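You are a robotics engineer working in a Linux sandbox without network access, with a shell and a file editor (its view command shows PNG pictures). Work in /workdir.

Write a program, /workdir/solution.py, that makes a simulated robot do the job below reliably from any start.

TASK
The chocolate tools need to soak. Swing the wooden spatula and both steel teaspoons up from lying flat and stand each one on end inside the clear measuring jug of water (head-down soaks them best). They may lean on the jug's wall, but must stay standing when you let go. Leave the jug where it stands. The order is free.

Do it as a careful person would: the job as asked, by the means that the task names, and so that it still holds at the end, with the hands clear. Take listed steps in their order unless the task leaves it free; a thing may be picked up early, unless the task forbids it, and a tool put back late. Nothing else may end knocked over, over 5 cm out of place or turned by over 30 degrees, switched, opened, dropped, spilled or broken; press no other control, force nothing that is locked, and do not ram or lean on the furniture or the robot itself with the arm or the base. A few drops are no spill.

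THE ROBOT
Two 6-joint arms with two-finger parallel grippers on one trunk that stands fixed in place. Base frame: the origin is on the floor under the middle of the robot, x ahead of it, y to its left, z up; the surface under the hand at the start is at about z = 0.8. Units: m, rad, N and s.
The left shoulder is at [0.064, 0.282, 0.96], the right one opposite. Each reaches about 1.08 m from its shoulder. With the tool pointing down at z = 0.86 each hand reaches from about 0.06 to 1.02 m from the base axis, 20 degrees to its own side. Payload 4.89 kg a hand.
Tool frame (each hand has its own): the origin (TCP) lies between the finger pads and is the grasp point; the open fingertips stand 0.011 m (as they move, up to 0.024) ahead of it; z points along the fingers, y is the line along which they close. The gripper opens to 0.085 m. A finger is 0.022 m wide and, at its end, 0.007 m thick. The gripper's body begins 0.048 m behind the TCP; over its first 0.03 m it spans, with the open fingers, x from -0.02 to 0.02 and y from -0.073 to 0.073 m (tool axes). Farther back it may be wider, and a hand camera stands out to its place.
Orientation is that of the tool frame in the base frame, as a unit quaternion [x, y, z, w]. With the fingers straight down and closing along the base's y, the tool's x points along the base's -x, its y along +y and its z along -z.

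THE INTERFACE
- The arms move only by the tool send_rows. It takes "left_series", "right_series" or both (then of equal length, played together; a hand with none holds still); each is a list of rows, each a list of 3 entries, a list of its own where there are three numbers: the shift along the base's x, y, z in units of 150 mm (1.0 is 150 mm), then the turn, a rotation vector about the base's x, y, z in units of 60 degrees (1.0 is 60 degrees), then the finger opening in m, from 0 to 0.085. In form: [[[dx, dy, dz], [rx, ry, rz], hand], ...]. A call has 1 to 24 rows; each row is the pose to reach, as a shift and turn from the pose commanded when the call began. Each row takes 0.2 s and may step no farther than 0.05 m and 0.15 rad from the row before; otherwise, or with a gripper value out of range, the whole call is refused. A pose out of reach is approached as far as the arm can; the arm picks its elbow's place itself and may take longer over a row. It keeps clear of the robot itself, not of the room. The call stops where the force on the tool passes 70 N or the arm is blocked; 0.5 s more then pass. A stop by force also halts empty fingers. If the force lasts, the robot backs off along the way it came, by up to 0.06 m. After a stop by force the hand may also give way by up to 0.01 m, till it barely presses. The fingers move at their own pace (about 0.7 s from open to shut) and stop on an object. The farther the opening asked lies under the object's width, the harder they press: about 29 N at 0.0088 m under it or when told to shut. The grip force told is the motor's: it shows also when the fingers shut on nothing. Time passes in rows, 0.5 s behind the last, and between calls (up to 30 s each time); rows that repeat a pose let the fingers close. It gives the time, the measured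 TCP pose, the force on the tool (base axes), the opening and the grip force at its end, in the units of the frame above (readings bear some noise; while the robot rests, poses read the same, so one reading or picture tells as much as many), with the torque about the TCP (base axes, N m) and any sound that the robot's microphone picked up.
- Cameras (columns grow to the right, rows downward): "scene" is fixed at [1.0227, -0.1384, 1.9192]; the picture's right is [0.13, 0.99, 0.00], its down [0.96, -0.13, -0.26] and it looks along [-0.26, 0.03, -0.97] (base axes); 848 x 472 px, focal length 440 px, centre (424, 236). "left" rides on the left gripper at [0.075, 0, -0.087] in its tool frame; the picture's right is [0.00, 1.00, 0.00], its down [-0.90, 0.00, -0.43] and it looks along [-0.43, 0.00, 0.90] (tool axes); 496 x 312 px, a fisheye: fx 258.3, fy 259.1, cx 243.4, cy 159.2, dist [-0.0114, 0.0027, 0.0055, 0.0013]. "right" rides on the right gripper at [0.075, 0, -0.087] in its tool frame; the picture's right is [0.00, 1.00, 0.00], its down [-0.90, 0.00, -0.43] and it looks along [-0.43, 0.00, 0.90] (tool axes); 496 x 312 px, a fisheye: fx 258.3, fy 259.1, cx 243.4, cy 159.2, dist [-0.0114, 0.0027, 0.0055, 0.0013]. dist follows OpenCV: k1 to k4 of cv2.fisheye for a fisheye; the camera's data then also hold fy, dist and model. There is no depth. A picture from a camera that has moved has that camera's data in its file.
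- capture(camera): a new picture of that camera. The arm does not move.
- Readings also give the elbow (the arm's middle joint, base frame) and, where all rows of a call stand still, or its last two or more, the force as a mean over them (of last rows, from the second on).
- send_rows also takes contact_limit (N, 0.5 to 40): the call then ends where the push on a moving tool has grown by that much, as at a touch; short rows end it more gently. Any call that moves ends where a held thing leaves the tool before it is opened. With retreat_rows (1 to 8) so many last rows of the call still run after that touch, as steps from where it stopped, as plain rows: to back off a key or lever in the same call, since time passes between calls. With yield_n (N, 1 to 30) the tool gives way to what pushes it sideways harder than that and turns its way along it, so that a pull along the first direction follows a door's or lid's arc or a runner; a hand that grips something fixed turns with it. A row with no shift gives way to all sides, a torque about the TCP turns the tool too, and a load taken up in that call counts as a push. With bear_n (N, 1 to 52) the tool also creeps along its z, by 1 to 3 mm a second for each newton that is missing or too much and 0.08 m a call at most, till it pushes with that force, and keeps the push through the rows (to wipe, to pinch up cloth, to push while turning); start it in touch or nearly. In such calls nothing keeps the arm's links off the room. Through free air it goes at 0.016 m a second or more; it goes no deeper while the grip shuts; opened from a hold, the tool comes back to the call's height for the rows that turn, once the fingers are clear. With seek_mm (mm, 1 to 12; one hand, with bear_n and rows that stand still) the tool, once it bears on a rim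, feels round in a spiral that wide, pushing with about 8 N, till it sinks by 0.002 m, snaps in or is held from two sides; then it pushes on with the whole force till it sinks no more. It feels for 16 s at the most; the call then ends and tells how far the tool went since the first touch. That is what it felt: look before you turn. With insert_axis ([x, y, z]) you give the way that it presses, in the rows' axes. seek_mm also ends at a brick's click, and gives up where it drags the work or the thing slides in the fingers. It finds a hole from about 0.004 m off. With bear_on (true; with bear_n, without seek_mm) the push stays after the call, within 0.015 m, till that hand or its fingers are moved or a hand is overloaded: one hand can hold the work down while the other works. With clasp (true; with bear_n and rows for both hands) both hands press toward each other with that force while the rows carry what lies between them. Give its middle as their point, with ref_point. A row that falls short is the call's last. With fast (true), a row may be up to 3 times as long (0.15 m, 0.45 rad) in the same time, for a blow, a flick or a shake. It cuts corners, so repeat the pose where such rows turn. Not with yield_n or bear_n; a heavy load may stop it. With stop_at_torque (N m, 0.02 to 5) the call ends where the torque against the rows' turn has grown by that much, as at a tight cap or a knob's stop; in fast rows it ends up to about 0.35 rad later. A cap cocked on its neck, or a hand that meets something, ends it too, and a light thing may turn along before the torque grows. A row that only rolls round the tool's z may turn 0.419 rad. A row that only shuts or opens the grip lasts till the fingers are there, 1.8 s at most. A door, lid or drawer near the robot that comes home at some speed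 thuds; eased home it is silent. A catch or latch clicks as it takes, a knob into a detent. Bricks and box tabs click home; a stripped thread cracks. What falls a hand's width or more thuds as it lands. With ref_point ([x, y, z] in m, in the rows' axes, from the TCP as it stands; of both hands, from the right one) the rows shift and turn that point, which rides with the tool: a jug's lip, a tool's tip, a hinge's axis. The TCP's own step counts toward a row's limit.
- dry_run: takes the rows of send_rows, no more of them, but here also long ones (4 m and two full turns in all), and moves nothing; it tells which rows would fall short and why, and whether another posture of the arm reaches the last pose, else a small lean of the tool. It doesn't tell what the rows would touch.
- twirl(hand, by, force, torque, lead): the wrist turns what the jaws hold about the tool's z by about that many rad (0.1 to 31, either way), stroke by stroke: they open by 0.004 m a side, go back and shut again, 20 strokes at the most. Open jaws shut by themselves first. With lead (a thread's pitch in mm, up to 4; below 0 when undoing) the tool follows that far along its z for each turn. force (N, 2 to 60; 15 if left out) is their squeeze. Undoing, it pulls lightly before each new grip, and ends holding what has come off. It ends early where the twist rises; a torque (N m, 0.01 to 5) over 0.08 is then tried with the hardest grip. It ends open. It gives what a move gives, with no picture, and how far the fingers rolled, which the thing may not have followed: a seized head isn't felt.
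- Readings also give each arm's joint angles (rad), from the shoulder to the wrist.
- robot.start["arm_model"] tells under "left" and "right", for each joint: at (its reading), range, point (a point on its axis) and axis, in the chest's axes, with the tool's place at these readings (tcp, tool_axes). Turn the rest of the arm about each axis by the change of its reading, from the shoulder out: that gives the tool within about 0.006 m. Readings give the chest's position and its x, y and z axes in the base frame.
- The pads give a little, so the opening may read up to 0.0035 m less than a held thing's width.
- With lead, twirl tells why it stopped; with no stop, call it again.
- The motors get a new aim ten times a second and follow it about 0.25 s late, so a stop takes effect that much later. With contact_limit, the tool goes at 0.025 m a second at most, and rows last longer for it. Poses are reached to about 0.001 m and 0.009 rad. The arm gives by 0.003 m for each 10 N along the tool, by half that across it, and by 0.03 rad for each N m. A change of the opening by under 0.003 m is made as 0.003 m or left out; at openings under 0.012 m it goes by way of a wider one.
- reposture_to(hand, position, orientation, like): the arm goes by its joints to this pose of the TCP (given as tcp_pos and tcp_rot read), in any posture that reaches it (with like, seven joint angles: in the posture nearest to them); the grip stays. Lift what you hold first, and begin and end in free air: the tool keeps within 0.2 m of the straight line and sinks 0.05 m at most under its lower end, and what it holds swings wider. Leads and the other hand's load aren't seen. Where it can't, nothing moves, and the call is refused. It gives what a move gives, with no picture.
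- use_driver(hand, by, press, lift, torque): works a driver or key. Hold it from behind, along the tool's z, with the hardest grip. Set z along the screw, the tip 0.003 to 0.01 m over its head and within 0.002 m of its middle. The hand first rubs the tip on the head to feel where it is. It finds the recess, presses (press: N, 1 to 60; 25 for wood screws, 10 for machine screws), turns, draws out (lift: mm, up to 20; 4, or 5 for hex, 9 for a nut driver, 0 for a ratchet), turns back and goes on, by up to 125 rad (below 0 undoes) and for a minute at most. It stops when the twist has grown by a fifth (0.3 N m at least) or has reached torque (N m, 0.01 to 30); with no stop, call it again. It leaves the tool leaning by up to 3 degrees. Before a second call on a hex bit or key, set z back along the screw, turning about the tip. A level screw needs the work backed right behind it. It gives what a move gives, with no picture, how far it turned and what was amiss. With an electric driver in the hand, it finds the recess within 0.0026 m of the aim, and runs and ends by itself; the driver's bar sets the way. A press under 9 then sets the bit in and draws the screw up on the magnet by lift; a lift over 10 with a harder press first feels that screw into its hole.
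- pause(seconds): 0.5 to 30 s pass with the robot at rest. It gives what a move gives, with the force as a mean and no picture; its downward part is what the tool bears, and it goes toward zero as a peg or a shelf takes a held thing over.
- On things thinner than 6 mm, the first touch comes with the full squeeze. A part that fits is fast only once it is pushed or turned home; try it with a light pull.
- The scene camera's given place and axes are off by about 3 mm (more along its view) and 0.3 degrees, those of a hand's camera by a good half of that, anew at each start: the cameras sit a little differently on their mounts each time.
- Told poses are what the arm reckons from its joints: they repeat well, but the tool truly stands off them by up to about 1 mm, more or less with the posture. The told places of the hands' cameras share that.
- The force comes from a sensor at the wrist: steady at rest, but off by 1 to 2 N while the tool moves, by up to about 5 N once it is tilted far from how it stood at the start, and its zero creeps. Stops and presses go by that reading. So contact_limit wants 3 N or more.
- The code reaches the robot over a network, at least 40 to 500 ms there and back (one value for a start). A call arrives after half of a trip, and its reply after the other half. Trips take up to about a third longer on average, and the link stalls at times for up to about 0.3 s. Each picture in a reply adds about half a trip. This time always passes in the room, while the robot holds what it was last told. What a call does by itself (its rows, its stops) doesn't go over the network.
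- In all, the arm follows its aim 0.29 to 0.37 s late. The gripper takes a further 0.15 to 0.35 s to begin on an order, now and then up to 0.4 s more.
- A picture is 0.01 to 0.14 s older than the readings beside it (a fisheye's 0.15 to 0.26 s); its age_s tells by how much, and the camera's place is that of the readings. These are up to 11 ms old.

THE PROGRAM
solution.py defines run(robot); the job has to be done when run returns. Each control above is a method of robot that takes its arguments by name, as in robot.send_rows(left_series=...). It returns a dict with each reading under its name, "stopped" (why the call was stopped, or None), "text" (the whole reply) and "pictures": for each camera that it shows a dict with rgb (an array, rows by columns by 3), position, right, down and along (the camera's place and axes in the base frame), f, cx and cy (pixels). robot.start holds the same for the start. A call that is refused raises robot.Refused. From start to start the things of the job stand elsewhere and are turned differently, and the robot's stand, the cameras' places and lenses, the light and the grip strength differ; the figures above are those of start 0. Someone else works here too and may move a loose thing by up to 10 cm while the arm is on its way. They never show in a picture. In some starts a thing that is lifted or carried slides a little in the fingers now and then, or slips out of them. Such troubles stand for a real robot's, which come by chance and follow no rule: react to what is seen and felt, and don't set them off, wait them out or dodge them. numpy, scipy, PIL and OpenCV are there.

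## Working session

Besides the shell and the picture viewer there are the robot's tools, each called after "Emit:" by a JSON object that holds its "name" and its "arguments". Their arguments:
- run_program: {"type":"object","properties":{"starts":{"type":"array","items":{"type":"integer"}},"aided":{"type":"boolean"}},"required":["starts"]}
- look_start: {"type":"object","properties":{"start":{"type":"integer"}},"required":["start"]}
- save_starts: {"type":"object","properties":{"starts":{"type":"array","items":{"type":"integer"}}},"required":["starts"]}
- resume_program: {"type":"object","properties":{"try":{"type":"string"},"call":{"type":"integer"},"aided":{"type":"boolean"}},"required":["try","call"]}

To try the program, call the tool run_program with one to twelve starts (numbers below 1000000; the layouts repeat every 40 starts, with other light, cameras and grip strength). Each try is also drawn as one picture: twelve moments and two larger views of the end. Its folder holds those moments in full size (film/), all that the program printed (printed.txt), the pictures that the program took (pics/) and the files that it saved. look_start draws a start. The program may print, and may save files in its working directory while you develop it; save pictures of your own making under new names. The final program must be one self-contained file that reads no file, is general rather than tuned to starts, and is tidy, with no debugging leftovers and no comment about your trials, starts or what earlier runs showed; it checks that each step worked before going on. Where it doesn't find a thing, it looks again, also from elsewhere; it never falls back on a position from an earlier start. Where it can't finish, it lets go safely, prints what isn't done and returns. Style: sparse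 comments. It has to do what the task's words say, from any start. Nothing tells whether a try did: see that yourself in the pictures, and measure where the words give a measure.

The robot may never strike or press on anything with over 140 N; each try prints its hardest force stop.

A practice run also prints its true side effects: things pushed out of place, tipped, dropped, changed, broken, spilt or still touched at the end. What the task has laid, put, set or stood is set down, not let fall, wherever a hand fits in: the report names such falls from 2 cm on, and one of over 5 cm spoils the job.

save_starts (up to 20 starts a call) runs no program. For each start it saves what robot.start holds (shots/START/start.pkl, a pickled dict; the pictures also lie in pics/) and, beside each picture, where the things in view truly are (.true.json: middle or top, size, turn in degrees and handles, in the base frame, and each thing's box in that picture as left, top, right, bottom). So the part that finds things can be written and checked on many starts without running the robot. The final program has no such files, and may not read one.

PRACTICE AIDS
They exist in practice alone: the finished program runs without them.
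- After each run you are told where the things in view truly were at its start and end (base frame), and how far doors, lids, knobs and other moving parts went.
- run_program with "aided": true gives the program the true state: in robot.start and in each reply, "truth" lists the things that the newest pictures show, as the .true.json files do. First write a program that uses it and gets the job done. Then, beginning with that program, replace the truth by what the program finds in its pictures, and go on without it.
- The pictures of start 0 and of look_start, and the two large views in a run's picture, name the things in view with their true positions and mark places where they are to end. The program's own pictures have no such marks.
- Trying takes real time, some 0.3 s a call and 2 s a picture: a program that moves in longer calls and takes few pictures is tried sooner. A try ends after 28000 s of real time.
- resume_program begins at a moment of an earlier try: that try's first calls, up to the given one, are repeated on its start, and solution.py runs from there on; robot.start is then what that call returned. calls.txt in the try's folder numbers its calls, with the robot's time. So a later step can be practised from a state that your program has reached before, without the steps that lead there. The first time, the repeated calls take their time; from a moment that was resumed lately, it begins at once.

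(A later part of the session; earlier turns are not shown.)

```bash
cd /workdir/dev; cat src/c_arm.py; cat src/d_plan.py
```

```text
# ---------------------------------------------------------------- the arms

UPPER_ARM, FOREARM, WRIST_OFFSET, WRIST_LINK, TOOL_LENGTH = 0.425, 0.392, 0.134, 0.1, 0.2422
# Joint ranges that keep an arm off itself and the other arm, and away from singular postures.
JOINT_LOW, JOINT_HIGH = np.array([(-1.8, 1.0), (-1.5, 1.9), (0.16, 2.4), (0.6, 3.8), (0.4, 2.4), (-3.02, 3.02)]).T
PAD_HALF = 0.011
WIDE = 0.085
CAMERA_PLACE, CAMERA_PITCH = np.array([0.075, 0, -0.087]), 0.445


class Interrupted(Exception):
    """A step did not go as planned."""


def tool_axes(yaw, tilt):
    """Fingers down with the camera toward yaw, then leaning toward yaw by tilt."""
    yaw, tilt = np.broadcast_arrays(yaw, tilt)
    sin, cos = np.sin(tilt)[..., None], np.cos(tilt)[..., None]
    x, z = cos * heading(yaw) + sin * UP, sin * heading(yaw) - cos * UP
    return np.stack([x, np.cross(z, x), z], -1)


def fingertip(opening):
    """How far the fingertips stand ahead of the TCP."""
    return np.sqrt(0.0575 ** 2 - (opening / 2 - 0.0057) ** 2) - 0.033


def leeway(joints):
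    """The least angle by which a posture lies within the joint ranges."""
    folded = joints[..., 4] + 0.25 * joints[..., 3]
    return np.minimum(np.minimum(joints - JOINT_LOW, JOINT_HIGH - joints).min(-1), 3.1 - folded)


def strain(joints):
    """A cost that grows toward the ends of the joint ranges and a stretched elbow; infinite past them."""
    room = leeway(joints)
    return np.where(room > 0, 2 * np.maximum(0, 0.15 - room) + 2 * np.maximum(0, 0.55 - joints[..., 2]), np.inf)


@cache
def hand_points(opening, step):
    """Points along the outer edges of the fingers, their links and the camera, in tool axes."""
    gap, tip = opening / 2, fingertip(opening)
    edges = [[(x, gap + 0.0075, tip), (x, gap + 0.012, tip - 0.008), (x, gap + 0.013, tip - 0.037)]
             for x in (-PAD_HALF, PAD_HALF)]
    edges += [[(x, gap + 0.028, tip - 0.044), (x, 0.063 + gap / 4, -0.068), (x, 0.042, -0.095)]
              for x in (-0.0135, 0.0135)]
    edges += [[(x, gap + 0.012, tip - 0.04), (x, 0.02, -0.08)] for x in (-0.0195, 0.0195)]
    edges += [[(-0.056, 0.018, -0.083), (-0.056, 0.018, -0.12)],
              [(0.062, 0.016, -0.095), (0.087, 0.016, -0.082), (0.103, 0.016, -0.105)]]
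    points = np.vstack([np.linspace(a, b, int(np.linalg.norm(np.subtract(a, b)) / step) + 2)
                        for edge in edges for a, b in zip(edge, edge[1:])])
    points = np.unique(points.round(5), axis=0)
    return np.vstack([points, points * [1, -1, 1]])


class Arm:
    LINK_RADIUS = 0.048

    def __init__(self, robot, side, readings):
        self.robot, self.side, self.readings = robot, side, readings
        self.sign = 1 if side == "left" else -1
        self.base = np.add(robot.start["chest position"], robot.start["arm_model"][side]["point"][0])
        self.opening = WIDE
        self.failures = Counter()
        self.home = self.solve(self.base + 0.46 * heading(self.sign * 0.4) + 0.22 * UP,
                               tool_axes(np.pi + self.sign * 0.7, 0.0))

    @property
    def position(self):
        return np.array(self.readings[self.side + "_tcp_pos"])

    @property
    def axes(self):
        return Rotation.from_quat(self.readings[self.side + "_tcp_rot"]).as_matrix()

    @property
    def gap(self):
        return self.readings[self.side + "_finger_gap"]

    @property
    def holds(self):
        return self.opening == 0 and self.gap > 0.001

    @property
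    def joints(self):
        joints = self.solve(self.position, self.axes)
        return joints if np.isfinite(joints).all() else np.delete(self.readings[self.side + "_joint angles"], 2)

    def solve(self, position, axes):
        """Joint angles in the elbow-up posture; NaN out of reach."""
        x, z = axes[..., 0], axes[..., 2]
        wrist = position - TOOL_LENGTH * z - self.base
        with np.errstate(invalid="ignore", divide="ignore"):
            pan = bearing(wrist) + self.sign * np.arcsin(WRIST_OFFSET / np.hypot(wrist[..., 0], wrist[..., 1]))
            out, across = heading(pan), heading(pan + np.pi / 2)
            link = unit(np.cross(z, across))
            far, high = dot(wrist - WRIST_LINK * link, out), (wrist - WRIST_LINK * link)[..., 2]
            elbow = np.arccos((far ** 2 + high ** 2 - UPPER_ARM ** 2 - FOREARM ** 2) / (2 * UPPER_ARM * FOREARM))
            shoulder = np.arctan2(far, high) - np.arctan2(FOREARM * np.sin(elbow), UPPER_ARM + FOREARM * np.cos(elbow))
            return np.stack([-self.sign * pan, shoulder, elbow,
                             shoulder + elbow + np.arctan2(link[..., 2], dot(link, out)),
                             np.arccos(-self.sign * dot(z, across)),
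                             self.sign * np.arctan2(dot(np.cross(link, x), z), -dot(link, x))], -1)

    def posture(self, joints):
        """The TCP's position and axes, and points along the links from the elbow to the palm."""
        pan, shoulder, elbow, pitch, yaw, roll = np.moveaxis(joints[..., None], -2, 0)
        out, across = heading(-self.sign * pan[..., 0]), heading(np.pi / 2 - self.sign * pan[..., 0])
        bend = self.base + UPPER_ARM * (np.sin(shoulder) * out + np.cos(shoulder) * UP)
        first = bend + FOREARM * (np.sin(shoulder + elbow) * out + np.cos(shoulder + elbow) * UP)
        second = first - self.sign * WRIST_OFFSET * across
        link = np.cos(pitch - shoulder - elbow) * out + np.sin(pitch - shoulder - elbow) * UP
        third = second + WRIST_LINK * link
        z = np.sin(yaw) * np.cross(across, link) - self.sign * np.cos(yaw) * across
        x = self.sign * np.sin(roll) * np.cross(z, link) - np.cos(roll) * link
        stretches = ((bend, first, 15), (first + self.sign * 0.015 * across, second, 6),
                     (second - 0.02 * link, third, 5), (third - 0.02 * z, third + 0.125 * z, 6))
        links = np.concatenate([np.linspace(a, b, n, axis=-2) for a, b, n in stretches], -2)
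        return third + TOOL_LENGTH * z, np.stack([x, np.cross(z, x), z], -1), links

    def balls(self):
        """Centres and radii of balls that cover the arm as it stands."""
        gap, tip = self.gap / 2, fingertip(min(self.gap, WIDE))
        finger = np.vstack([np.linspace([0, gap + 0.005, tip - 0.005, 0.013], [0, gap + 0.007, tip - 0.035, 0.014], 7),
                            np.linspace([0, gap + 0.013, tip - 0.043, 0.018], [0, 0.04 + gap / 4, -0.07, 0.018], 6)])
        hand = np.vstack([finger, finger * [1, -1, 1, 1], [0, 0, -0.08, 0.045], [0.08, 0, -0.1, 0.035]])
        links = self.posture(self.joints)[2]
        return (np.vstack([carried(self.position, self.axes, hand[:, :3]), links]),
                np.concatenate([hand[:, 3], np.full(len(links), 0.06)]))

    def paths(self, goal):
        """Paths of joint angles to a goal, ever more arched: first with the TCP on a straight course, then swinging."""
        start, share = self.joints, np.linspace(0, 1, 81)[:, None]
        here, there = self.posture(np.array([start, goal]))[0]
        for straight, arch, ramp in product((True, False), (0, 0.08, 0.16, 0.25, 0.4, 0.6), (0.35, 0.12)):
            rise = arch * (1 - np.clip(1 - np.minimum(share, 1 - share) / ramp, 0, 1) ** 2)
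            along = share if ramp > 0.2 else np.clip((share - 0.06) / 0.88, 0, 1)
            path = start + along * (goal - start) - rise * [0, 1, 0, 1, 0, 0]
            if straight:
                path = self.solve(here + along * (there - here) + 0.6 * rise * UP, self.posture(path)[1])
            if leeway(path).min() > min(leeway(start), 0) - 0.02 and np.abs(np.diff(path, axis=0)).max() < 0.15:
                yield path

    def send(self, positions, axes, opening=None, **options):
        """Play poses as rows; gives the reason of a stop, or None."""
        self.opening = self.opening if opening is None else opening
        for first in range(0, len(positions), 24):
            shifts = (np.array(positions[first:first + 24]) - self.position) / 0.15
            turns = Rotation.from_matrix(np.array(axes[first:first + 24]) @ self.axes.T).as_rotvec() / (np.pi / 3)
            rows = [[shift.tolist(), turn.tolist(), float(self.opening)] for shift, turn in zip(shifts, turns)]
            series = {self.side + "_series": rows}
            if len(rows) > 1 and "fall short" in self.robot.dry_run(**series)["text"]:
                raise Interrupted(f"the way of the {self.side} hand is out of reach")
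            self.readings.update(self.robot.send_rows(**series, **options))
            if self.readings["stopped"]:
                return self.readings["stopped"]
        return None

    def arrive(self, stop, position):
        if stop or np.linalg.norm(self.position - position) > 0.01:
            raise Interrupted(f"the {self.side} hand did not arrive ({stop or 'out of reach'})")

    def line(self, position, axes=None, opening=None, step=0.03, **options):
        start, turned = self.position, self.axes
        turn = np.zeros(3) if axes is None else Rotation.from_matrix(axes @ turned.T).as_rotvec()
        count = int(max(np.linalg.norm(position - start) / step, np.linalg.norm(turn) / 0.1)) + 1
        shares = np.arange(1, count + 1)[:, None] / count
        return self.send(start + shares * (position - start), Rotation.from_rotvec(shares * turn).as_matrix() @ turned,
                         opening, **options)

    def move(self, position, axes=None, opening=None, step=0.03):
        self.arrive(self.line(position, axes, opening, step), position)

    def feel(self, position, step, force=4):
        """Move slowly toward a place; gives whether something was touched on the way."""
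        stop = self.line(position, step=step, contact_limit=force)
        if stop and "force on the tool changed" not in stop:
            raise Interrupted(f"the {self.side} hand was stopped ({stop})")
        return bool(stop)

    def grip(self, opening):
        self.send([self.position], [self.axes], opening)

    def pinch(self):
        """Shut the fingers, drawing back as their tips move out."""
        while self.opening > 0.036:
            opening = self.opening - 0.008
            self.move(self.position - (fingertip(opening) - fingertip(self.opening)) * self.axes[:, 2], opening=opening)
        self.grip(0.0)

    def follow(self, path, opening=None):
        """Go along a dense path of joint angles, easing in and out."""
        positions, axes, _ = self.posture(path)
        turns = Rotation.from_matrix(axes[1:] @ np.swapaxes(axes[:-1], 1, 2)).magnitude()
        way = np.cumsum([0, *np.maximum(np.linalg.norm(np.diff(positions, axis=0), axis=1) / 0.04, turns / 0.115)])
        paces = np.ones(int(way[-1]) + 2)
        paces[[0, -1]] = 0.5
        marks = np.cumsum(paces) * way[-1] / paces.sum()
        positions, axes, _ = self.posture(np.column_stack([np.interp(marks, way, joint) for joint in path.T]))
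        self.arrive(self.send(positions, axes, opening), positions[-1])



# ---------------------------------------------------------------- planning

CLUTTER_TOP = TABLE + 0.065
DRAG, DRAG_FEE = 0.05, 2.5
ABOVE_JUG = (JUG_RIM - JUG_FLOOR + 0.03) * UP


@dataclass(eq=False)
class Grip:
    """The TCP's pose in the frame of a lying tool, with the lowest fingertip edge on the table at a station."""
    shape: Shape
    station: float
    tilt: float
    reverse: bool = False
    cost: float = 0.0

    def __post_init__(self):
        self.axes = tool_axes(np.pi * self.reverse, self.tilt)
        self.edge = np.array([-PAD_HALF * np.sign(self.tilt), 0, fingertip(0.01)])
        self.position = np.array([self.station, 0, 0]) - self.axes @ self.edge

    def held(self):
        return (self.shape.points - self.position) @ self.axes

    def pose(self, position, axes, skew=0.0):
        """The TCP's pose for a pose of the tool, turned by skew about the pinch."""
        turned = axes @ level_axes(skew) @ self.axes
        return position + self.station * axes[..., 0] - turned @ self.edge, turned

    def as_seen(self, picture, position, axes):
        """The grip as the hand's camera shows it, with the TCP at this pose."""
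        turned = axes @ self.axes.T
        picture = seen_from(picture, position - turned @ self.position, turned)
        view = TopView(picture, (self.station, -0.07), (1.7 * self.shape.end, 0.07), 0.001)
        slide, pivot = view.find_slip(self.shape, self.station)
        return Grip(self.shape, self.station - slide, self.tilt + pivot)

    def hover(self, axes):
        """The shift from the pinch to a place from which the hand's camera sees the tool."""
        height = 0.1 if self.shape is SPOON else 0.14
        camera = self.position + self.axes @ CAMERA_PLACE + height * UP
        ahead = camera[0] * (1 if self.reverse else -1)
        near, far = camera[2] * np.tan(self.tilt - CAMERA_PITCH + np.array([-0.22, 0.22]))
        return height * UP + (ahead - np.clip(ahead, near, far)) * np.cross(UP, axes[..., 1])

    def opening(self, skew):
        """The opening that lets both fingers pass the tool."""
        position, axes = self.pose(np.zeros(3), np.eye(3), skew)
        x, y, z = ((self.shape.points - position) @ axes).T
        between = (np.abs(x) < PAD_HALF + 0.006) & (z < self.edge[2] + 0.006) & (z > -0.03)
        return max(0.03, round(2 * np.abs(y[between]).max() + 0.016, 3))

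    def price(self, skew):
        return self.cost + 1.2 * skew ** 2 + 0.2 * abs(skew)


class Press(Grip):
    """Shut fingertips set on a tool to drag it."""

    def opening(self, skew):
        return 0.0

    def price(self, skew):
        return self.cost


@cache
def final_grips(shape):
    """Grips from which a tool can be stood in the jug: the hand leans toward the head."""
    if shape is SPOON:
        return [Grip(shape, -0.033, np.radians(tilt)) for tilt in (51, 56)]
    return [Grip(shape, -0.035, np.radians(tilt), cost=(50 - tilt) / 60) for tilt in (30, 40, 50)]


@cache
def moving_grips(shape):
    """Grips for laying a tool down elsewhere, the cheapest near its balance point."""
    stations = (0.003, -0.012, -0.03, -0.042, -0.054) if shape is SPOON else (0.03, -0.02, -0.08)
    grips = []
    for station, tilt, reverse in product(stations, (-40, -32, -25, -15, 0, 15, 25, 32, 40, 48, 56), (False, True)):
        head_side = (tilt > 0) != reverse
        if shape is SPOON and station > 0 and (tilt == 0 or head_side and abs(tilt) < 35):
            station -= 0.006
        flimsy = 50 * max(0, -0.03 - station) if shape is SPOON else 0
        cost = abs(tilt) / 150 + 6 * abs(station - stations[0]) + flimsy
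        grips.append(Grip(shape, station, np.radians(tilt), reverse, cost))
    return grips


@cache
def presses(shape):
    return [Press(shape, share * shape.end, np.radians(tilt), cost=tilt / 150 + abs(share - 0.65) / 3)
            for share, tilt in product((0.65, -0.3, -0.75), (15, 35, 48, 56))]


@dataclass
class Pick:
    arm: Arm
    grip: Grip
    skew: float
    cost: float

    def pose(self, tool):
        return self.grip.pose(tool.position, level_axes(tool.yaw), self.skew)


@dataclass
class Stand:
    """A pose of the TCP that stands the held tool on the jug's floor, leaning toward a side, and the way out."""
    shape: Shape
    side: float
    position: np.ndarray
    axes: np.ndarray
    retreat: np.ndarray
    cost: float


def box_distance(*gaps):
    """Distance from a box, given the gaps along its axes; negative inside."""
    return np.sqrt(sum(np.maximum(gap, 0) ** 2 for gap in gaps)) + np.minimum(np.max(gaps, 0), 0)


class Room:
    """What the arms have to keep clear of while they go for the first of the tools, and the choices that follow."""

    def __init__(self, view, jug, standing, tools=()):
        self.view, self.jug, self.standing = view, jug, standing
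        self.front = view.front_edge(jug.position[0])
        known = (view.places[..., 0] < self.front + 0.01) | view.behind(jug, view.places, 0.075)
        flat = self.footprint(tools, 0.016)
        specks = view.clutter() & ~known & ~flat
        cores = self.way_to(~ndimage.binary_fill_holes(self.way_to(specks) < 0.011)) > 0.026
        self.to_solid = np.minimum(self.way_to(cores) - 0.018, self.way_to(~view.seen & ~known) + 0.01)
        self.to_speck = self.way_to(specks | self.footprint(tools[1:], 0.005))
        self.to_anything = np.minimum(self.to_solid, self.way_to(specks | flat))

    def footprint(self, tools, margin):
        return np.any([tool.covers(self.view.places, margin) for tool in tools], 0)

    def way_to(self, mask):
        return ndimage.distance_transform_edt(~mask) * self.view.cell

    def lookup(self, values, points):
        cells = np.nan_to_num((points[..., :2] - self.view.low) / self.view.cell).round().astype(int)
        return values[np.clip(cells[..., 0], 0, len(values) - 1), np.clip(cells[..., 1], 0, values.shape[1] - 1)]

    def jug_distance(self, points, hollow=False):
        """Distance from the jug and from a spatula that stands in it."""
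        x, y, z = np.moveaxis((points - self.jug.position) @ level_axes(self.jug.yaw), -1, 0)
        z = z + TABLE
        out = np.hypot(x, y) - np.interp(z, [TABLE, JUG_RIM], [BASE_RADIUS, RIM_RADIUS])
        parts = [box_distance(np.abs(out + 0.001) - 0.0015 if hollow else out, z - JUG_RIM),
                 box_distance(np.abs(x - 0.08) - 0.022, np.abs(y) - 0.013, z - JUG_RIM + 0.005),
                 box_distance(np.abs(x + 0.066) - 0.007, np.abs(y) - 0.02, np.abs(z - JUG_RIM + 0.015) - 0.015)]
        for other in self.standing:
            if other.shape is SPATULA:
                handle = (0.053 + 0.25 * (z - JUG_RIM))[..., None] * heading(other.side - self.jug.yaw)
                thickness = 0.008 + 0.2 * np.maximum(z - JUG_RIM, 0)
                parts.append(box_distance(np.hypot(x - handle[..., 0], y - handle[..., 1]) - thickness, z - TABLE - 0.305))
        return np.min(parts, 0)

    def clearance(self, arm, joints, hand, hollow=False):
        """Least distance of the links and of the hand's points from the jug, and the undersides of both."""
        position, axes, links = arm.posture(joints)
        points = carried(position, axes, hand)
        return (self.jug_distance(links).min(-1) - arm.LINK_RADIUS, self.jug_distance(points, hollow).min(-1),
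                links - arm.LINK_RADIUS * UP, points)

    def risk(self, points, radius):
        """The cost of bringing these points down over clutter."""
        solid = np.clip(1 + (radius - self.lookup(self.to_solid, points)) / 0.012, 0, 1)
        speck = np.clip(1 + (radius - self.lookup(self.to_speck, points)) / 0.012, 0, 1)
        depth = CLUTTER_TOP - points[..., 2]
        return (2.0 * solid * np.clip(depth / 0.03, 0, 1) + 0.3 * speck * np.clip(depth / 0.02 - 2, 0, 1)).max(-1)

    def reach_down(self, arm, grip, position, yaw, skew=0.0):
        """The cost of bringing the hand straight down onto a tool at each of these poses."""
        tcp, axes = grip.pose(position, level_axes(yaw), skew)
        joints = arm.solve(np.array([tcp, tcp + 0.04 * UP, tcp + grip.hover(axes)]), axes[None])
        cost = strain(joints).max(0) + grip.price(skew)
        fits = np.isfinite(cost)
        if not fits.any():
            return cost
        hand = hand_points(grip.opening(skew), 0.02)
        if (hand @ grip.axes[2] + grip.position[2])[hand[:, 2] < -0.03].min() < 0.012:
            return cost + np.inf
        to_links, to_hand, (links, _), (points, _) = self.clearance(arm, joints[::2, fits], hand)
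        gap = np.minimum(to_links, to_hand).min(0)
        over_table = np.where(links[..., 0] > self.front - 0.04, links[..., 2], np.inf).min(1) - TABLE
        risk = np.maximum(self.risk(links, 0.035), self.risk(points, 0.0))
        cost[fits] += np.where((gap > 0.006) & (over_table > 0.015), 25 * np.maximum(0, 0.03 - gap) + risk, np.inf)
        return cost

    def picks(self, arm, tool, grips, skews):
        """For each grip that can be had, its best pick; the cheapest first."""
        found = []
        for grip in grips:
            best = Pick(arm, grip, 0.0, np.inf)
            for skew in np.radians(sorted(skews, key=abs)):
                if grip.price(skew) < best.cost and grip.opening(skew) < 0.075:
                    cost = self.reach_down(arm, grip, tool.position[None], np.array([tool.yaw]), skew)[0]
                    best = min(best, Pick(arm, grip, skew, cost + 0.6 * arm.failures[grip]), key=lambda pick: pick.cost)
            found.append(best)
        return sorted((pick for pick in found if np.isfinite(pick.cost)), key=lambda pick: pick.cost)

    def stand(self, arm, grip, blocked=()):
        """The best way to stand a held tool in the jug with its head near the wall, or None."""
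        shape = grip.shape
        feet, leans, rolls = ((0.018, 0.014, 0.01), (8, 6), (0,)) if shape is SPOON else ((0.028,), (8,), (0, 180))
        side, foot, lean, roll = grid(np.radians(range(0, 360, 10)), feet, np.radians(leans), np.radians(rolls)).T
        turn = Rotation.from_euler("ZYX", np.column_stack([side + np.pi, np.pi / 2 - lean, roll])).as_matrix()
        origin = self.jug.position + foot[:, None] * heading(side) + (JUG_FLOOR - TABLE) * UP - turn @ shape.tip
        position, axes = origin + turn @ grip.position, turn @ grip.axes
        sideways = -heading(side) * np.sign(dot(heading(side), axes[..., 2]))[:, None]
        retreat = 0.03 * (UP - axes[..., 2]) if shape is SPOON else 0.09 * sideways + 0.05 * UP
        joints = arm.solve(np.array([position, position + ABOVE_JUG, position + retreat]), axes[None])
        cost = strain(joints).max(0) + 30 * (feet[0] - foot) - lean + 0.15 * (2 - np.sin(joints[0, :, 4]))
        for other in self.standing:
            cost += 2 * (np.abs(wrap(side - other.side)) - 2.1) ** 2
        for other in blocked:
            cost += 8 * np.maximum(0, 1 - np.abs(wrap(side - other.side)))
        fits = np.isfinite(cost)
        if not fits.any():
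            return None
        to_links, to_hand, _, _ = self.clearance(arm, joints[0, fits], hand_points(0.016, 0.004), hollow=True)
        cost[fits] += np.where((to_links > 0.012) & (to_hand > 0.002), 100 * np.maximum(0, 0.009 - to_hand), np.inf)
        best = np.nan_to_num(cost, nan=np.inf).argmin()
        if not np.isfinite(cost[best]):
            return None
        return Stand(shape, side[best], position[best], axes[best], retreat[best], cost[best])

    def spots(self, shape, near):
        """Poses on bare table, well behind its edge, with a cost for each and for the way there."""
        x, y, yaw = grid(np.arange(0.08, 0.3, 0.035) + self.front, span(0.6, 0.04), np.radians(range(0, 360, 20))).T
        position = np.column_stack([x, y, np.full_like(x, TABLE)])
        points = carried(position, level_axes(yaw), shape.points)
        room = np.minimum(self.lookup(self.to_anything, points), self.jug_distance(points) - 0.04).min(1)
        inside = points[..., 0].min(1) - self.front
        way = np.linspace(near, position, 12)
        over_things = np.clip(1 - np.minimum(self.lookup(self.to_solid, way), self.jug_distance(way)) / 0.07, 0, 1)
        cost = (15 * np.maximum(0, 0.04 - room) + 8 * np.maximum(0, 0.07 - inside) + 2 * over_things.mean(0)
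                + 4 * np.maximum(0, x - self.front - 0.16) + 0.6 * np.linalg.norm(position - near, axis=1))
        keep = (room > 0.015) & (inside > 0.03)
        return position[keep], yaw[keep], cost[keep]

    def plan(self, arms, tool, patience):
        """A pick and, unless it can go straight on to the jug, the pose to which it moves the tool."""
        stands = [(arm, grip, self.stand(arm, grip)) for arm, grip in product(arms, final_grips(tool.shape))]
        finals = [(arm, grip, stand.cost) for arm, grip, stand in stands if stand and self.lookouts(arm, 0, grip.held())]
        if not finals:
            return None, None
        skews = (0,) if tool.shape is SPOON else (-20, -10, 0, 10, 20)
        options = [(pick.cost + extra, pick, None) for arm, grip, extra in finals
                   for pick in self.picks(arm, tool, [grip], skews)]
        fee = min(final[2] for final in finals) + patience
        if all(option[0] > fee for option in options):
            options += self.relays(arms, tool, finals, patience - 0.5)
        if all(option[0] > fee + DRAG_FEE for option in options):
            options += self.drags(arms, tool, fee + DRAG_FEE)
        return min(options, key=lambda option: option[0], default=(0, None, None))[1:]

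    def relays(self, arms, tool, finals, fee):
        position, yaw, cost = self.spots(tool.shape, tool.position)
        cost = cost + fee + np.min([self.reach_down(arm, grip, position, yaw) + extra for arm, grip, extra in finals], 0)
        keep = np.argsort(cost)[:400]
        position, yaw, cost = position[keep], yaw[keep], cost[keep]
        options = []
        for arm in arms:
            for pick in self.picks(arm, tool, moving_grips(tool.shape), range(-50, 51, 10))[:8]:
                turn = np.abs(wrap(yaw - tool.yaw - pick.skew))
                total = cost + pick.cost + 0.5 * self.reach_down(arm, pick.grip, position, yaw) + 0.03 * turn
                if np.isfinite(total).any():
                    options.append((total.min(), pick, Lying(tool.shape, position[total.argmin()], yaw[total.argmin()])))
        return options

    def drags(self, arms, tool, fee):
        position = tool.position + DRAG * heading(COMPASS[::10])
        yaw = np.full(len(position), tool.yaw)
        points = carried(position, level_axes(yaw), tool.shape.points)
        room = np.min([self.lookup(self.to_solid, points), self.lookup(self.to_speck, points),
                       self.jug_distance(points) - 0.03, points[..., 0] - self.front - 0.04], (0, 2))
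        options = []
        for arm in arms:
            far = np.linalg.norm(position - arm.base, axis=1)
            cost = fee + 20 * np.maximum(0, 0.025 - room) + 8 * np.maximum(0, far - max(0.95, far.min()))
            for pick in self.picks(arm, tool, presses(tool.shape), range(-180, 180, 12))[:4]:
                total = cost + 0.3 * (pick.cost + self.reach_down(arm, pick.grip, position, yaw, pick.skew))
                options.append((total.min(), pick, Lying(tool.shape, position[total.argmin()], tool.yaw)))
        return [option for option in options if np.isfinite(option[0])]

    def lookouts(self, arm, yaw, held):
        """Poses for looking into the jug, with a held tool beside it and over the table; the best first."""
        turn, shift, back = grid(span(np.pi, 0.35), (-0.08, 0.08) if len(held) else (0,), (0.03, 0.1, 0.17)).T
        axes = tool_axes(yaw + turn, -0.1 - 1.7 * back)
        height = 0.18 - (axes[:, 2] @ held.T).min(1) if len(held) else np.full(len(turn), 0.33)
        offset = np.column_stack([back, shift, height])
        position = self.jug.position + (level_axes(yaw + turn) @ offset[..., None])[..., 0]
        cost = (strain(arm.solve(position, axes)) + 0.5 * np.abs(turn) + np.linalg.norm(position - arm.position, axis=1)
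                + 8 * back + 10 * np.maximum(0, self.front + 0.1 - position[:, 0]))
        clear = self.jug_distance(carried(position, axes, np.vstack([hand_points(WIDE, 0.02), held]))).min(1) > 0.01
        return [(position[i], axes[i]) for i in np.argsort(cost) if clear[i] and np.isfinite(cost[i])]

    def route(self, arm, goal, hand):
        """A path of joint angles to the goal, arched as far as it takes to pass over everything."""
        routes = []
        for path in arm.paths(goal):
            to_links, to_hand, links, points = self.clearance(arm, path, hand)
            low = np.concatenate([links, points], 1)
            height = np.where(low[..., 0] > self.front - 0.05, low[..., 2], 2.0).min(1) - CLUTTER_TOP
            gaps = np.array([to_links, to_hand, height])
            growth = np.linspace(0, 0.15, len(path))
            at_ends = np.minimum(gaps[:, :1] + growth, gaps[:, -1:] + growth[::-1])
            routes.append(((gaps - np.minimum(0.024, at_ends - 0.002)).min(), path))
            if routes[-1][0] >= 0:
                return path
        shortfall, path = max(routes, key=lambda route: route[0], default=(-1, None))
        if shortfall < -0.012:
            raise Interrupted(f"no clear way for the {arm.side} arm")
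        return path
```

```bash
cd /workdir/dev; cat src/e_job.py; cat src/z_debug.py
```

```text
# ---------------------------------------------------------------- the job

LIKELY = {SPOON: 0.55, SPATULA: 0.43}
SURE = {SPOON: 0.48, SPATULA: 0.42}
JUG_SURE, STANDS_SURE = 0.22, 0.35
ROLLED_GAP = 0.0042
REACH = 1.11
SWEEP = grid((0.78, 0.95), (-0.3, 0.0, 0.3), (TABLE,))
NOTHING = np.empty((0, 3))


class Job:
    def __init__(self, robot):
        self.robot, self.readings = robot, dict(robot.start)
        self.troubles = (Interrupted, robot.Refused)
        self.arms = [Arm(robot, side, self.readings) for side in ("left", "right")]
        self.standing, self.misses = [], []
        self.room = self.jug_in_scene = self.taken = None
        self.rolls = self.vain_searches = 0

    @property
    def todo(self):
        done = Counter(tool.shape for tool in self.standing if tool.seen)
        return list((Counter([SPOON, SPOON, SPATULA]) - done).elements())

    def view(self, camera, low, high, cell):
        self.readings.update(self.robot.pause(seconds=0.5))
        picture = self.robot.capture(camera=camera)["pictures"][camera]
        hidden = np.any([silhouette(picture, *arm.balls()) for arm in self.arms], 0)
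        return TopView({**picture, "hidden": hidden}, low, high, cell)

    def close_view(self, arm, middle, half):
        return self.view(arm.side, middle - half, middle + half, 0.001)

    def nearest(self, place):
        return min(self.arms, key=lambda arm: np.linalg.norm(arm.base - place))

    def go(self, arm, position, axes, held=NOTHING):
        for other in self.arms:
            if other is not arm:
                self.park(other)
        goal = arm.solve(position, axes)
        if not np.isfinite(strain(goal)):
            raise Interrupted(f"the {arm.side} hand cannot reach {position.round(2)}")
        opening = 0.0 if len(held) else WIDE
        arm.follow(self.room.route(arm, goal, np.vstack([hand_points(opening, 0.02), held])), opening)

    def park(self, arm):
        if np.abs(arm.joints - arm.home).max() > 0.1 and not arm.holds:
            arm.follow(self.room.route(arm, arm.home, hand_points(WIDE, 0.02)), WIDE)

    def overlook(self, place, half):
        """A view of a stretch of the table from a hand's camera high above it."""
        arm = self.nearest(place)
        inward = bearing(arm.base - place)
        self.go(arm, place + 0.13 * heading(inward) + 0.34 * UP, tool_axes(inward, 0.0))
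        return self.close_view(arm, place, half)

    def sweep(self):
        for place in SWEEP:
            with suppress(Interrupted):
                yield self.overlook(place, 0.3)

    def find_jug(self, scene):
        """Settle where the jug stands, unless the scene camera shows it unmoved."""
        in_scene = scene.find_jug()
        if self.jug_in_scene and apart(in_scene, self.jug_in_scene) < 0.005:
            return
        self.room = Room(scene, in_scene, self.standing)
        for guess in chain([in_scene], (view.find_jug() for view in self.sweep())):
            if guess.score > JUG_SURE:
                self.room, arm = Room(scene, guess, self.standing), self.nearest(guess.position)
                with suppress(Interrupted):
                    self.look_at_jug(arm, bearing(arm.base - guess.position))
                    self.jug_in_scene = in_scene
                    return
        raise Interrupted("the jug is nowhere to be seen")

    def look_at_jug(self, arm, yaw, held=NOTHING):
        """Bring the jug's place up to date from above; gives the view."""
        for rank in (0, 2, 4, 0):
            poses, jug = self.room.lookouts(arm, yaw, held), self.room.jug
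            if not poses:
                break
            self.go(arm, *poses[rank % len(poses)], held)
            view = self.close_view(arm, jug.position, 0.22)
            seen = view.find_jug()
            if seen.score > JUG_SURE + 0.5 * apart(seen, jug):
                self.room.jug = Jug(seen.position, jug.yaw)
                if apart(seen, jug) < 0.025:
                    return view
        self.jug_in_scene = None
        raise Interrupted("the jug is not where it seemed")

    def candidates(self, view, shape, known):
        """What may be a tool that still lies on the table and is no part of a known one; the likeliest first."""
        def merit(tool):
            return tool.score - 0.12 * sum(apart(tool, miss) < 0.03 for miss in self.misses)

        found = [tool for tool in view.find_tools(shape)
                 if merit(tool) > LIKELY[shape] and not view.behind(self.room.jug, tool.position, 0.055)
                 and not any(other.covers(tool.points, 0.015).mean() > 0.8 for other in known)
                 and np.hypot(*(tool.points - self.nearest(tool.position).base).T[:2]).min() < REACH]
        return sorted(found, key=merit, reverse=True)[:self.todo.count(shape)]

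    def survey(self):
        """The tool to take next: a teaspoon while one is left, as the spatula would stand in the hand's way."""
        scene = self.view("scene", (0.36, -0.7), (1.3, 0.75), 0.002)
        self.find_jug(scene)
        shapes, known = dict.fromkeys(self.todo), []
        for shape in reversed(shapes):
            known += self.candidates(scene, shape, known)
        for shape in shapes:
            likely = [tool for tool in known if tool.shape is shape]
            for found in chain([likely], (self.candidates(view, shape, known) for view in self.sweep())):
                if found:
                    others = [tool for tool in known if tool is not found[0]]
                    self.room = Room(scene, self.room.jug, self.standing, [found[0], *others])
                    return found[0]
        self.vain_searches += 1
        for shape in shapes:
            self.recount(shape)
        raise Interrupted("no tool in sight on the table")

    def spot_again(self, view, tool):
        """The tool as a close view shows it; the farther it has moved, the better it has to match."""
        best = max(view.find_tools(tool.shape, 30), key=lambda seen: seen.score - apart(seen, tool))
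        return best if best.score - min(apart(best, tool), 0.1) > SURE[tool.shape] else None

    def hover_over(self, tool, patience):
        """Bring a hand over a tool; gives the pick, the tool as seen from there, and where to move it first."""
        for _ in range(5):
            pick, spot = self.room.plan(self.arms, tool, patience)
            if pick is None:
                break
            position, axes = pick.pose(tool)
            self.go(pick.arm, position + pick.grip.hover(axes), axes)
            half = tool.shape.end + 0.13
            seen = self.spot_again(self.close_view(pick.arm, tool.position, half), tool)
            if seen and self.still_fits(pick, tool, seen):
                return pick, seen, spot
            if not seen:
                seen = self.spot_again(self.overlook(tool.position, half), tool)
                if not seen:
                    break
                pick.arm.failures[pick.grip] += apart(seen, tool) < 0.02
            tool = seen
        self.misses.append(tool)
        raise Interrupted(f"no {tool.shape.name} to take hold of at {tool.position.round(2)}")

    def still_fits(self, pick, planned, seen):
        cost = self.room.reach_down(pick.arm, pick.grip, seen.position[None], np.array([seen.yaw]), pick.skew)[0]
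        return apart(planned, seen) < 0.025 and abs(wrap(planned.yaw - seen.yaw)) < 0.2 and cost < pick.cost + 1

    def drag(self, pick, tool, spot):
        arm, shift = pick.arm, spot.position - tool.position
        position, axes = pick.pose(tool)
        position = position - 0.004 * unit(shift)
        arm.failures[pick.grip] += 1
        arm.move(position + 0.05 * UP, axes, 0.0)
        arm.move(position + 0.03 * UP)
        if arm.feel(position - 0.006 * UP, 0.002):
            arm.feel(arm.position + shift, 0.004, 15)
        arm.move(arm.position + 0.04 * UP)

    def pick_up(self, pick, tool):
        arm, grip = pick.arm, pick.grip
        position, axes = pick.pose(tool)
        arm.move(position + 0.05 * UP, axes, grip.opening(pick.skew))
        touch = position + (fingertip(0.01) - fingertip(arm.opening)) * axes[:, 2]
        arm.move(touch + 0.025 * UP, axes)
        on_table = arm.feel(touch - 0.008 * UP, 0.002) and arm.position[2] < touch[2] + 0.004
        if on_table:
            arm.move(arm.position + 0.0005 * UP)
            arm.pinch()
        self.taken = grip, position, axes
        if not arm.holds:
            arm.failures[grip] += 1
            raise Interrupted(f"missed the {tool.shape.name}" if on_table else "the fingers did not meet the table")
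        arm.move(arm.position + 0.03 * UP, step=0.012)
        arm.move(position + 0.1 * UP, step=0.025)
        if not arm.holds:
            raise Interrupted(f"lost the {tool.shape.name}")

    def lay_down(self, arm, grip, position, axes):
        self.go(arm, position + grip.hover(axes), axes, grip.held())
        arm.move(position + 0.03 * UP)
        self.set_down(arm, position - 0.006 * UP)

    def set_down(self, arm, lowest):
        arm.feel(lowest, 0.002)
        arm.move(arm.position + 0.001 * UP)
        arm.grip(0.034)
        arm.move(arm.position + 0.04 * UP)

    def check_hold(self, arm, shape):
        """A teaspoon that has rolled onto its faces between the pads would topple when let go."""
        if not arm.holds:
            raise Interrupted(f"lost the {shape.name}")
        if arm.gap < ROLLED_GAP and self.rolls < 12:
            self.rolls += 1
            raise Interrupted(f"the {shape.name} has rolled in the fingers")

    def put_in(self, arm, taken):
        grip, blocked = taken, []
        for _ in range(4):
            self.check_hold(arm, grip.shape)
            stand = self.room.stand(arm, grip, blocked)
            if stand:
                yaw = stand.side + np.pi * (stand.axes[:, 0] @ heading(stand.side) < 0)
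                picture = self.look_at_jug(arm, yaw, grip.held()).picture
                self.check_hold(arm, grip.shape)
                grip = taken.as_seen(picture, arm.position, arm.axes)
                stand = self.room.stand(arm, grip, blocked)
            if not stand:
                break
            self.go(arm, stand.position + ABOVE_JUG, stand.axes, grip.held())
            self.check_hold(arm, grip.shape)
            if self.lower(arm, stand):
                self.check_hold(arm, grip.shape)
                return self.let_go(arm, stand)
            blocked.append(stand)
            arm.move(stand.position + ABOVE_JUG, step=0.015)
        raise Interrupted(f"the {grip.shape.name} does not get down to the jug's floor")

    def lower(self, arm, stand):
        """Lower the held tool; gives whether it now rests on the floor with the jug's water round it."""
        if arm.feel(stand.position + 0.016 * UP, 0.02) or not arm.feel(stand.position - 0.014 * UP, 0.0013, 3):
            return False
        place = self.room.jug.position
        return arm.position[2] < stand.position[2] + 0.013 and self.close_view(arm, place, 0.2).shows_water(place)

    def let_go(self, arm, stand):
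        arm.move(arm.position + 0.0005 * UP)
        arm.grip(0.016 if stand.shape is SPOON else 0.045)
        self.standing.append(Standing(stand.shape, stand.side, seen=False))
        arm.move(arm.position + stand.retreat, step=0.015)
        if stand.shape is SPOON:
            arm.move(arm.position + 0.06 * UP)
            view = self.look_at_jug(arm, stand.side + np.pi)
        else:
            view = self.close_view(arm, self.room.jug.position, 0.3)
        if not self.confirm(view, stand.shape, stand.side + span(0.4, 0.02)):
            self.recount(stand.shape)

    def confirm(self, view, shape, sides):
        """Gives whether the view shows one more tool standing in the jug on one of these sides, and notes it."""
        for other in self.standing:
            sides = sides[np.abs(wrap(sides - other.side)) >= 0.6 * other.seen]
        side, match = view.find_standing(shape, self.room.jug, sides) if len(sides) else (0, 0)
        if match > STANDS_SURE:
            self.standing[:] = [other for other in self.standing if other.seen or other.shape is not shape]
            self.standing.append(Standing(shape, side, seen=True))
        return match > STANDS_SURE

    def recount(self, shape):
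        """Look across the jug from all round for a tool that is not accounted for."""
        self.clear_hands()
        arm = self.nearest(self.room.jug.position)
        for turn in (0, 1.6, -1.6, np.pi):
            view = self.look_at_jug(arm, bearing(arm.base - self.room.jug.position) + turn)
            if self.confirm(view, shape, bearing(self.room.jug.position - view.camera) + span(1.0, 0.02)):
                return

    def stand_next(self):
        tool = self.survey()
        for patience in (0.9, 2.0, 4.0, 8.0):
            pick, tool, spot = self.hover_over(tool, patience)
            if isinstance(pick.grip, Press):
                return self.drag(pick, tool, spot)
            self.pick_up(pick, tool)
            if spot is None:
                return self.put_in(pick.arm, pick.grip)
            self.lay_down(pick.arm, pick.grip, *pick.grip.pose(spot.position, level_axes(spot.yaw)))
            tool = spot

    def withdraw(self, arm):
        """Rise clear of the table and the jug, lay a tool that is still held back where it was, and park."""
        if arm.opening == 0 and not arm.holds:
            arm.grip(0.016)
        points = np.vstack([hand_points(arm.opening, 0.02), self.taken[0].held() if arm.holds else NOTHING])
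        points = carried(arm.position, arm.axes, points)
        near_jug = np.linalg.norm((points - self.room.jug.position)[:, :2], axis=1) < RIM_RADIUS
        rise = (np.where(near_jug, JUG_RIM, CLUTTER_TOP) + 0.02 - points[:, 2]).max()
        if rise > 0:
            arm.line(arm.position + rise * UP, step=0.015)
        if arm.holds:
            self.lay_down(arm, *self.taken)
        self.park(arm)

    def clear_hands(self):
        for arm, tries_left in product(self.arms, (2, 1, 0)):
            try:
                self.withdraw(arm)
            except self.troubles as trouble:
                print("Backing off:", trouble)
                with suppress(*self.troubles):
                    if arm.holds and not tries_left:
                        self.set_down(arm, np.array([*arm.position[:2], TABLE]))
                    arm.line(arm.position + 0.05 * UP, step=0.02)

    def run(self):
        for _ in range(40):
            try:
                self.stand_next()
            except self.troubles as trouble:
                print("Trying again:", trouble)
            self.clear_hands()
            if not self.todo or self.vain_searches == 4:
                break
        if self.todo:
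            print("Not seen standing in the jug:", ", ".join(shape.name for shape in self.todo))
        else:
            print("The spatula and both teaspoons stand in the jug.")


def run(robot):
    Job(robot).run()


import pickle as _pickle, sys as _sys, time as _time
_S = {"truth": {}, "n": 0, "t": 0}
_NAMES = {"teaspoon": "R", "stirring spoon": "L", "wooden spatula": "W", "measuring jug": "J"}


def _log(*a):
    with open("log.txt", "a") as f:
        _print("%6.1f" % _S["t"], *a, file=f)


def _note(r):
    _S["t"] = r.get("time", _S["t"])
    for t in r.get("truth") or []:
        k = _NAMES.get(t["name"])
        if k:
            _S["truth"][k] = t


def _stack():
    f, names = _sys._getframe(2), []
    while f:
        if isinstance(f.f_locals.get("self"), Job) and not f.f_code.co_name.startswith("<"):
            names.append(f.f_code.co_name)
        f = f.f_back
    return "/".join(n for n in names[::-1] if n not in ("run", "stand_next", "wrapper", "view", "close_view"))


class _Robot:
    def __init__(self, robot):
        self._r, self.start, self.Refused = robot, robot.start, robot.Refused
        self._last = dict(robot.start)
        _note(robot.start)

    def send_rows(self, **k):
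        side = "left" if "left_series" in k else "right"
        try:
            r = self._r.send_rows(**k)
        except self.Refused as e:
            _log("REFUSED", e)
            raise
        _note(r)
        self._last = r
        _log("  rows", _stack(), side[0], len(k[side + "_series"]), r[side + "_tcp_pos"], "gap", r[side + "_finger_gap"],
             "F", r[side + "_wrist_force"], "TOUCH" if "tool changed" in (r["stopped"] or "") else (r["stopped"] or "")[:110], "SOUND " + str(r.get("sound")) if r.get("sound") else "")
        return r

    def capture(self, camera):
        r = self._r.capture(camera=camera)
        _note(r)
        _S["n"] += 1
        now = {_NAMES[t["name"]]: t for t in r.get("truth") or [] if t["name"] in _NAMES}
        _pickle.dump(dict(camera=camera, picture=r["pictures"][camera], readings={k: v for k, v in self._last.items() if k not in ("pictures", "truth")},
                          truth=dict(_S["truth"]), now=now, tag=_stack(), extra=_S.get("extra"), start={k: self.start[k] for k in ("arm_model", "chest position")}),
                     open("c%03d.pkl" % _S["n"], "wb"))
        _log("PIC", _S["n"], camera, _stack(), " ".join("%s%s y%d t%d z%s" % (k, t["centre"], t["yaw"], t["tilt"], t["foot_top_z"]) for k, t in now.items()))
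        return r

    def __getattr__(self, name):
        def call(**k):
            r = getattr(self._r, name)(**k)
            _note(r)
            if "time" in r:
                self._last = r
            return r
        return call


def _show(x):
    if isinstance(x, (list, tuple)):
        return "[" + ", ".join(_show(y) for y in x) + "]"
    if isinstance(x, (Lying, Jug)):
        return "%s(%.3f %.3f y%.0f s%.2f)" % (x.shape.name if isinstance(x, Lying) else "jug", *x.position[:2], np.degrees(x.yaw), x.score)
    if isinstance(x, Pick):
        _S["extra"] = (x.arm.side, x.grip.shape.name, x.grip.station, x.grip.tilt, x.grip.reverse)
        return "%s(%s u%.3f tilt%.0f rev%d skew%.0f c%.2f)" % (type(x.grip).__name__, x.arm.side, x.grip.station, np.degrees(x.grip.tilt), x.grip.reverse, np.degrees(x.skew), x.cost)
    if isinstance(x, Stand):
        return "stand(side%.0f %s z%s c%.2f)" % (np.degrees(x.side), x.position.round(4), x.axes[:, 2].round(2), x.cost)
    if isinstance(x, (float, np.floating)):
        return "%.3f" % x
    if isinstance(x, np.ndarray):
        return str(x.round(3).tolist())
    return type(x).__name__ if isinstance(x, (Grip, Arm)) else str(x)


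def _trace(cls, name, cut=None):
    if not hasattr(cls, name):
        return
    plain = getattr(cls, name)

    def wrapper(self, *a, **k):
        t = _time.time()
        out = plain(self, *a, **k)
        if name != "stand" or _sys._getframe(1).f_code.co_name not in ("plan", "finals", "<listcomp>"):
            _log(name.upper(), _show(out[:cut] if cut else out), "%.1fs" % (_time.time() - t))
        return out
    setattr(cls, name, wrapper)


_trace(TopView, "find_tools", 4)
_trace(TopView, "find_jug")
_trace(TopView, "find_slip")
_trace(TopView, "find_standing")
for _n in ("plan", "stand"):
    _trace(Room, _n)
for _n in ("survey", "water", "look_in_jug", "spot_again"):
    _trace(Job, _n)
_print = print


def print(*a):
    _log("PRINT", *a)
    _print("%.0f" % _S["t"], *a)


def run(robot):
    robot = _Robot(robot)
    Job(robot).run()
    robot.capture(camera="scene")
```

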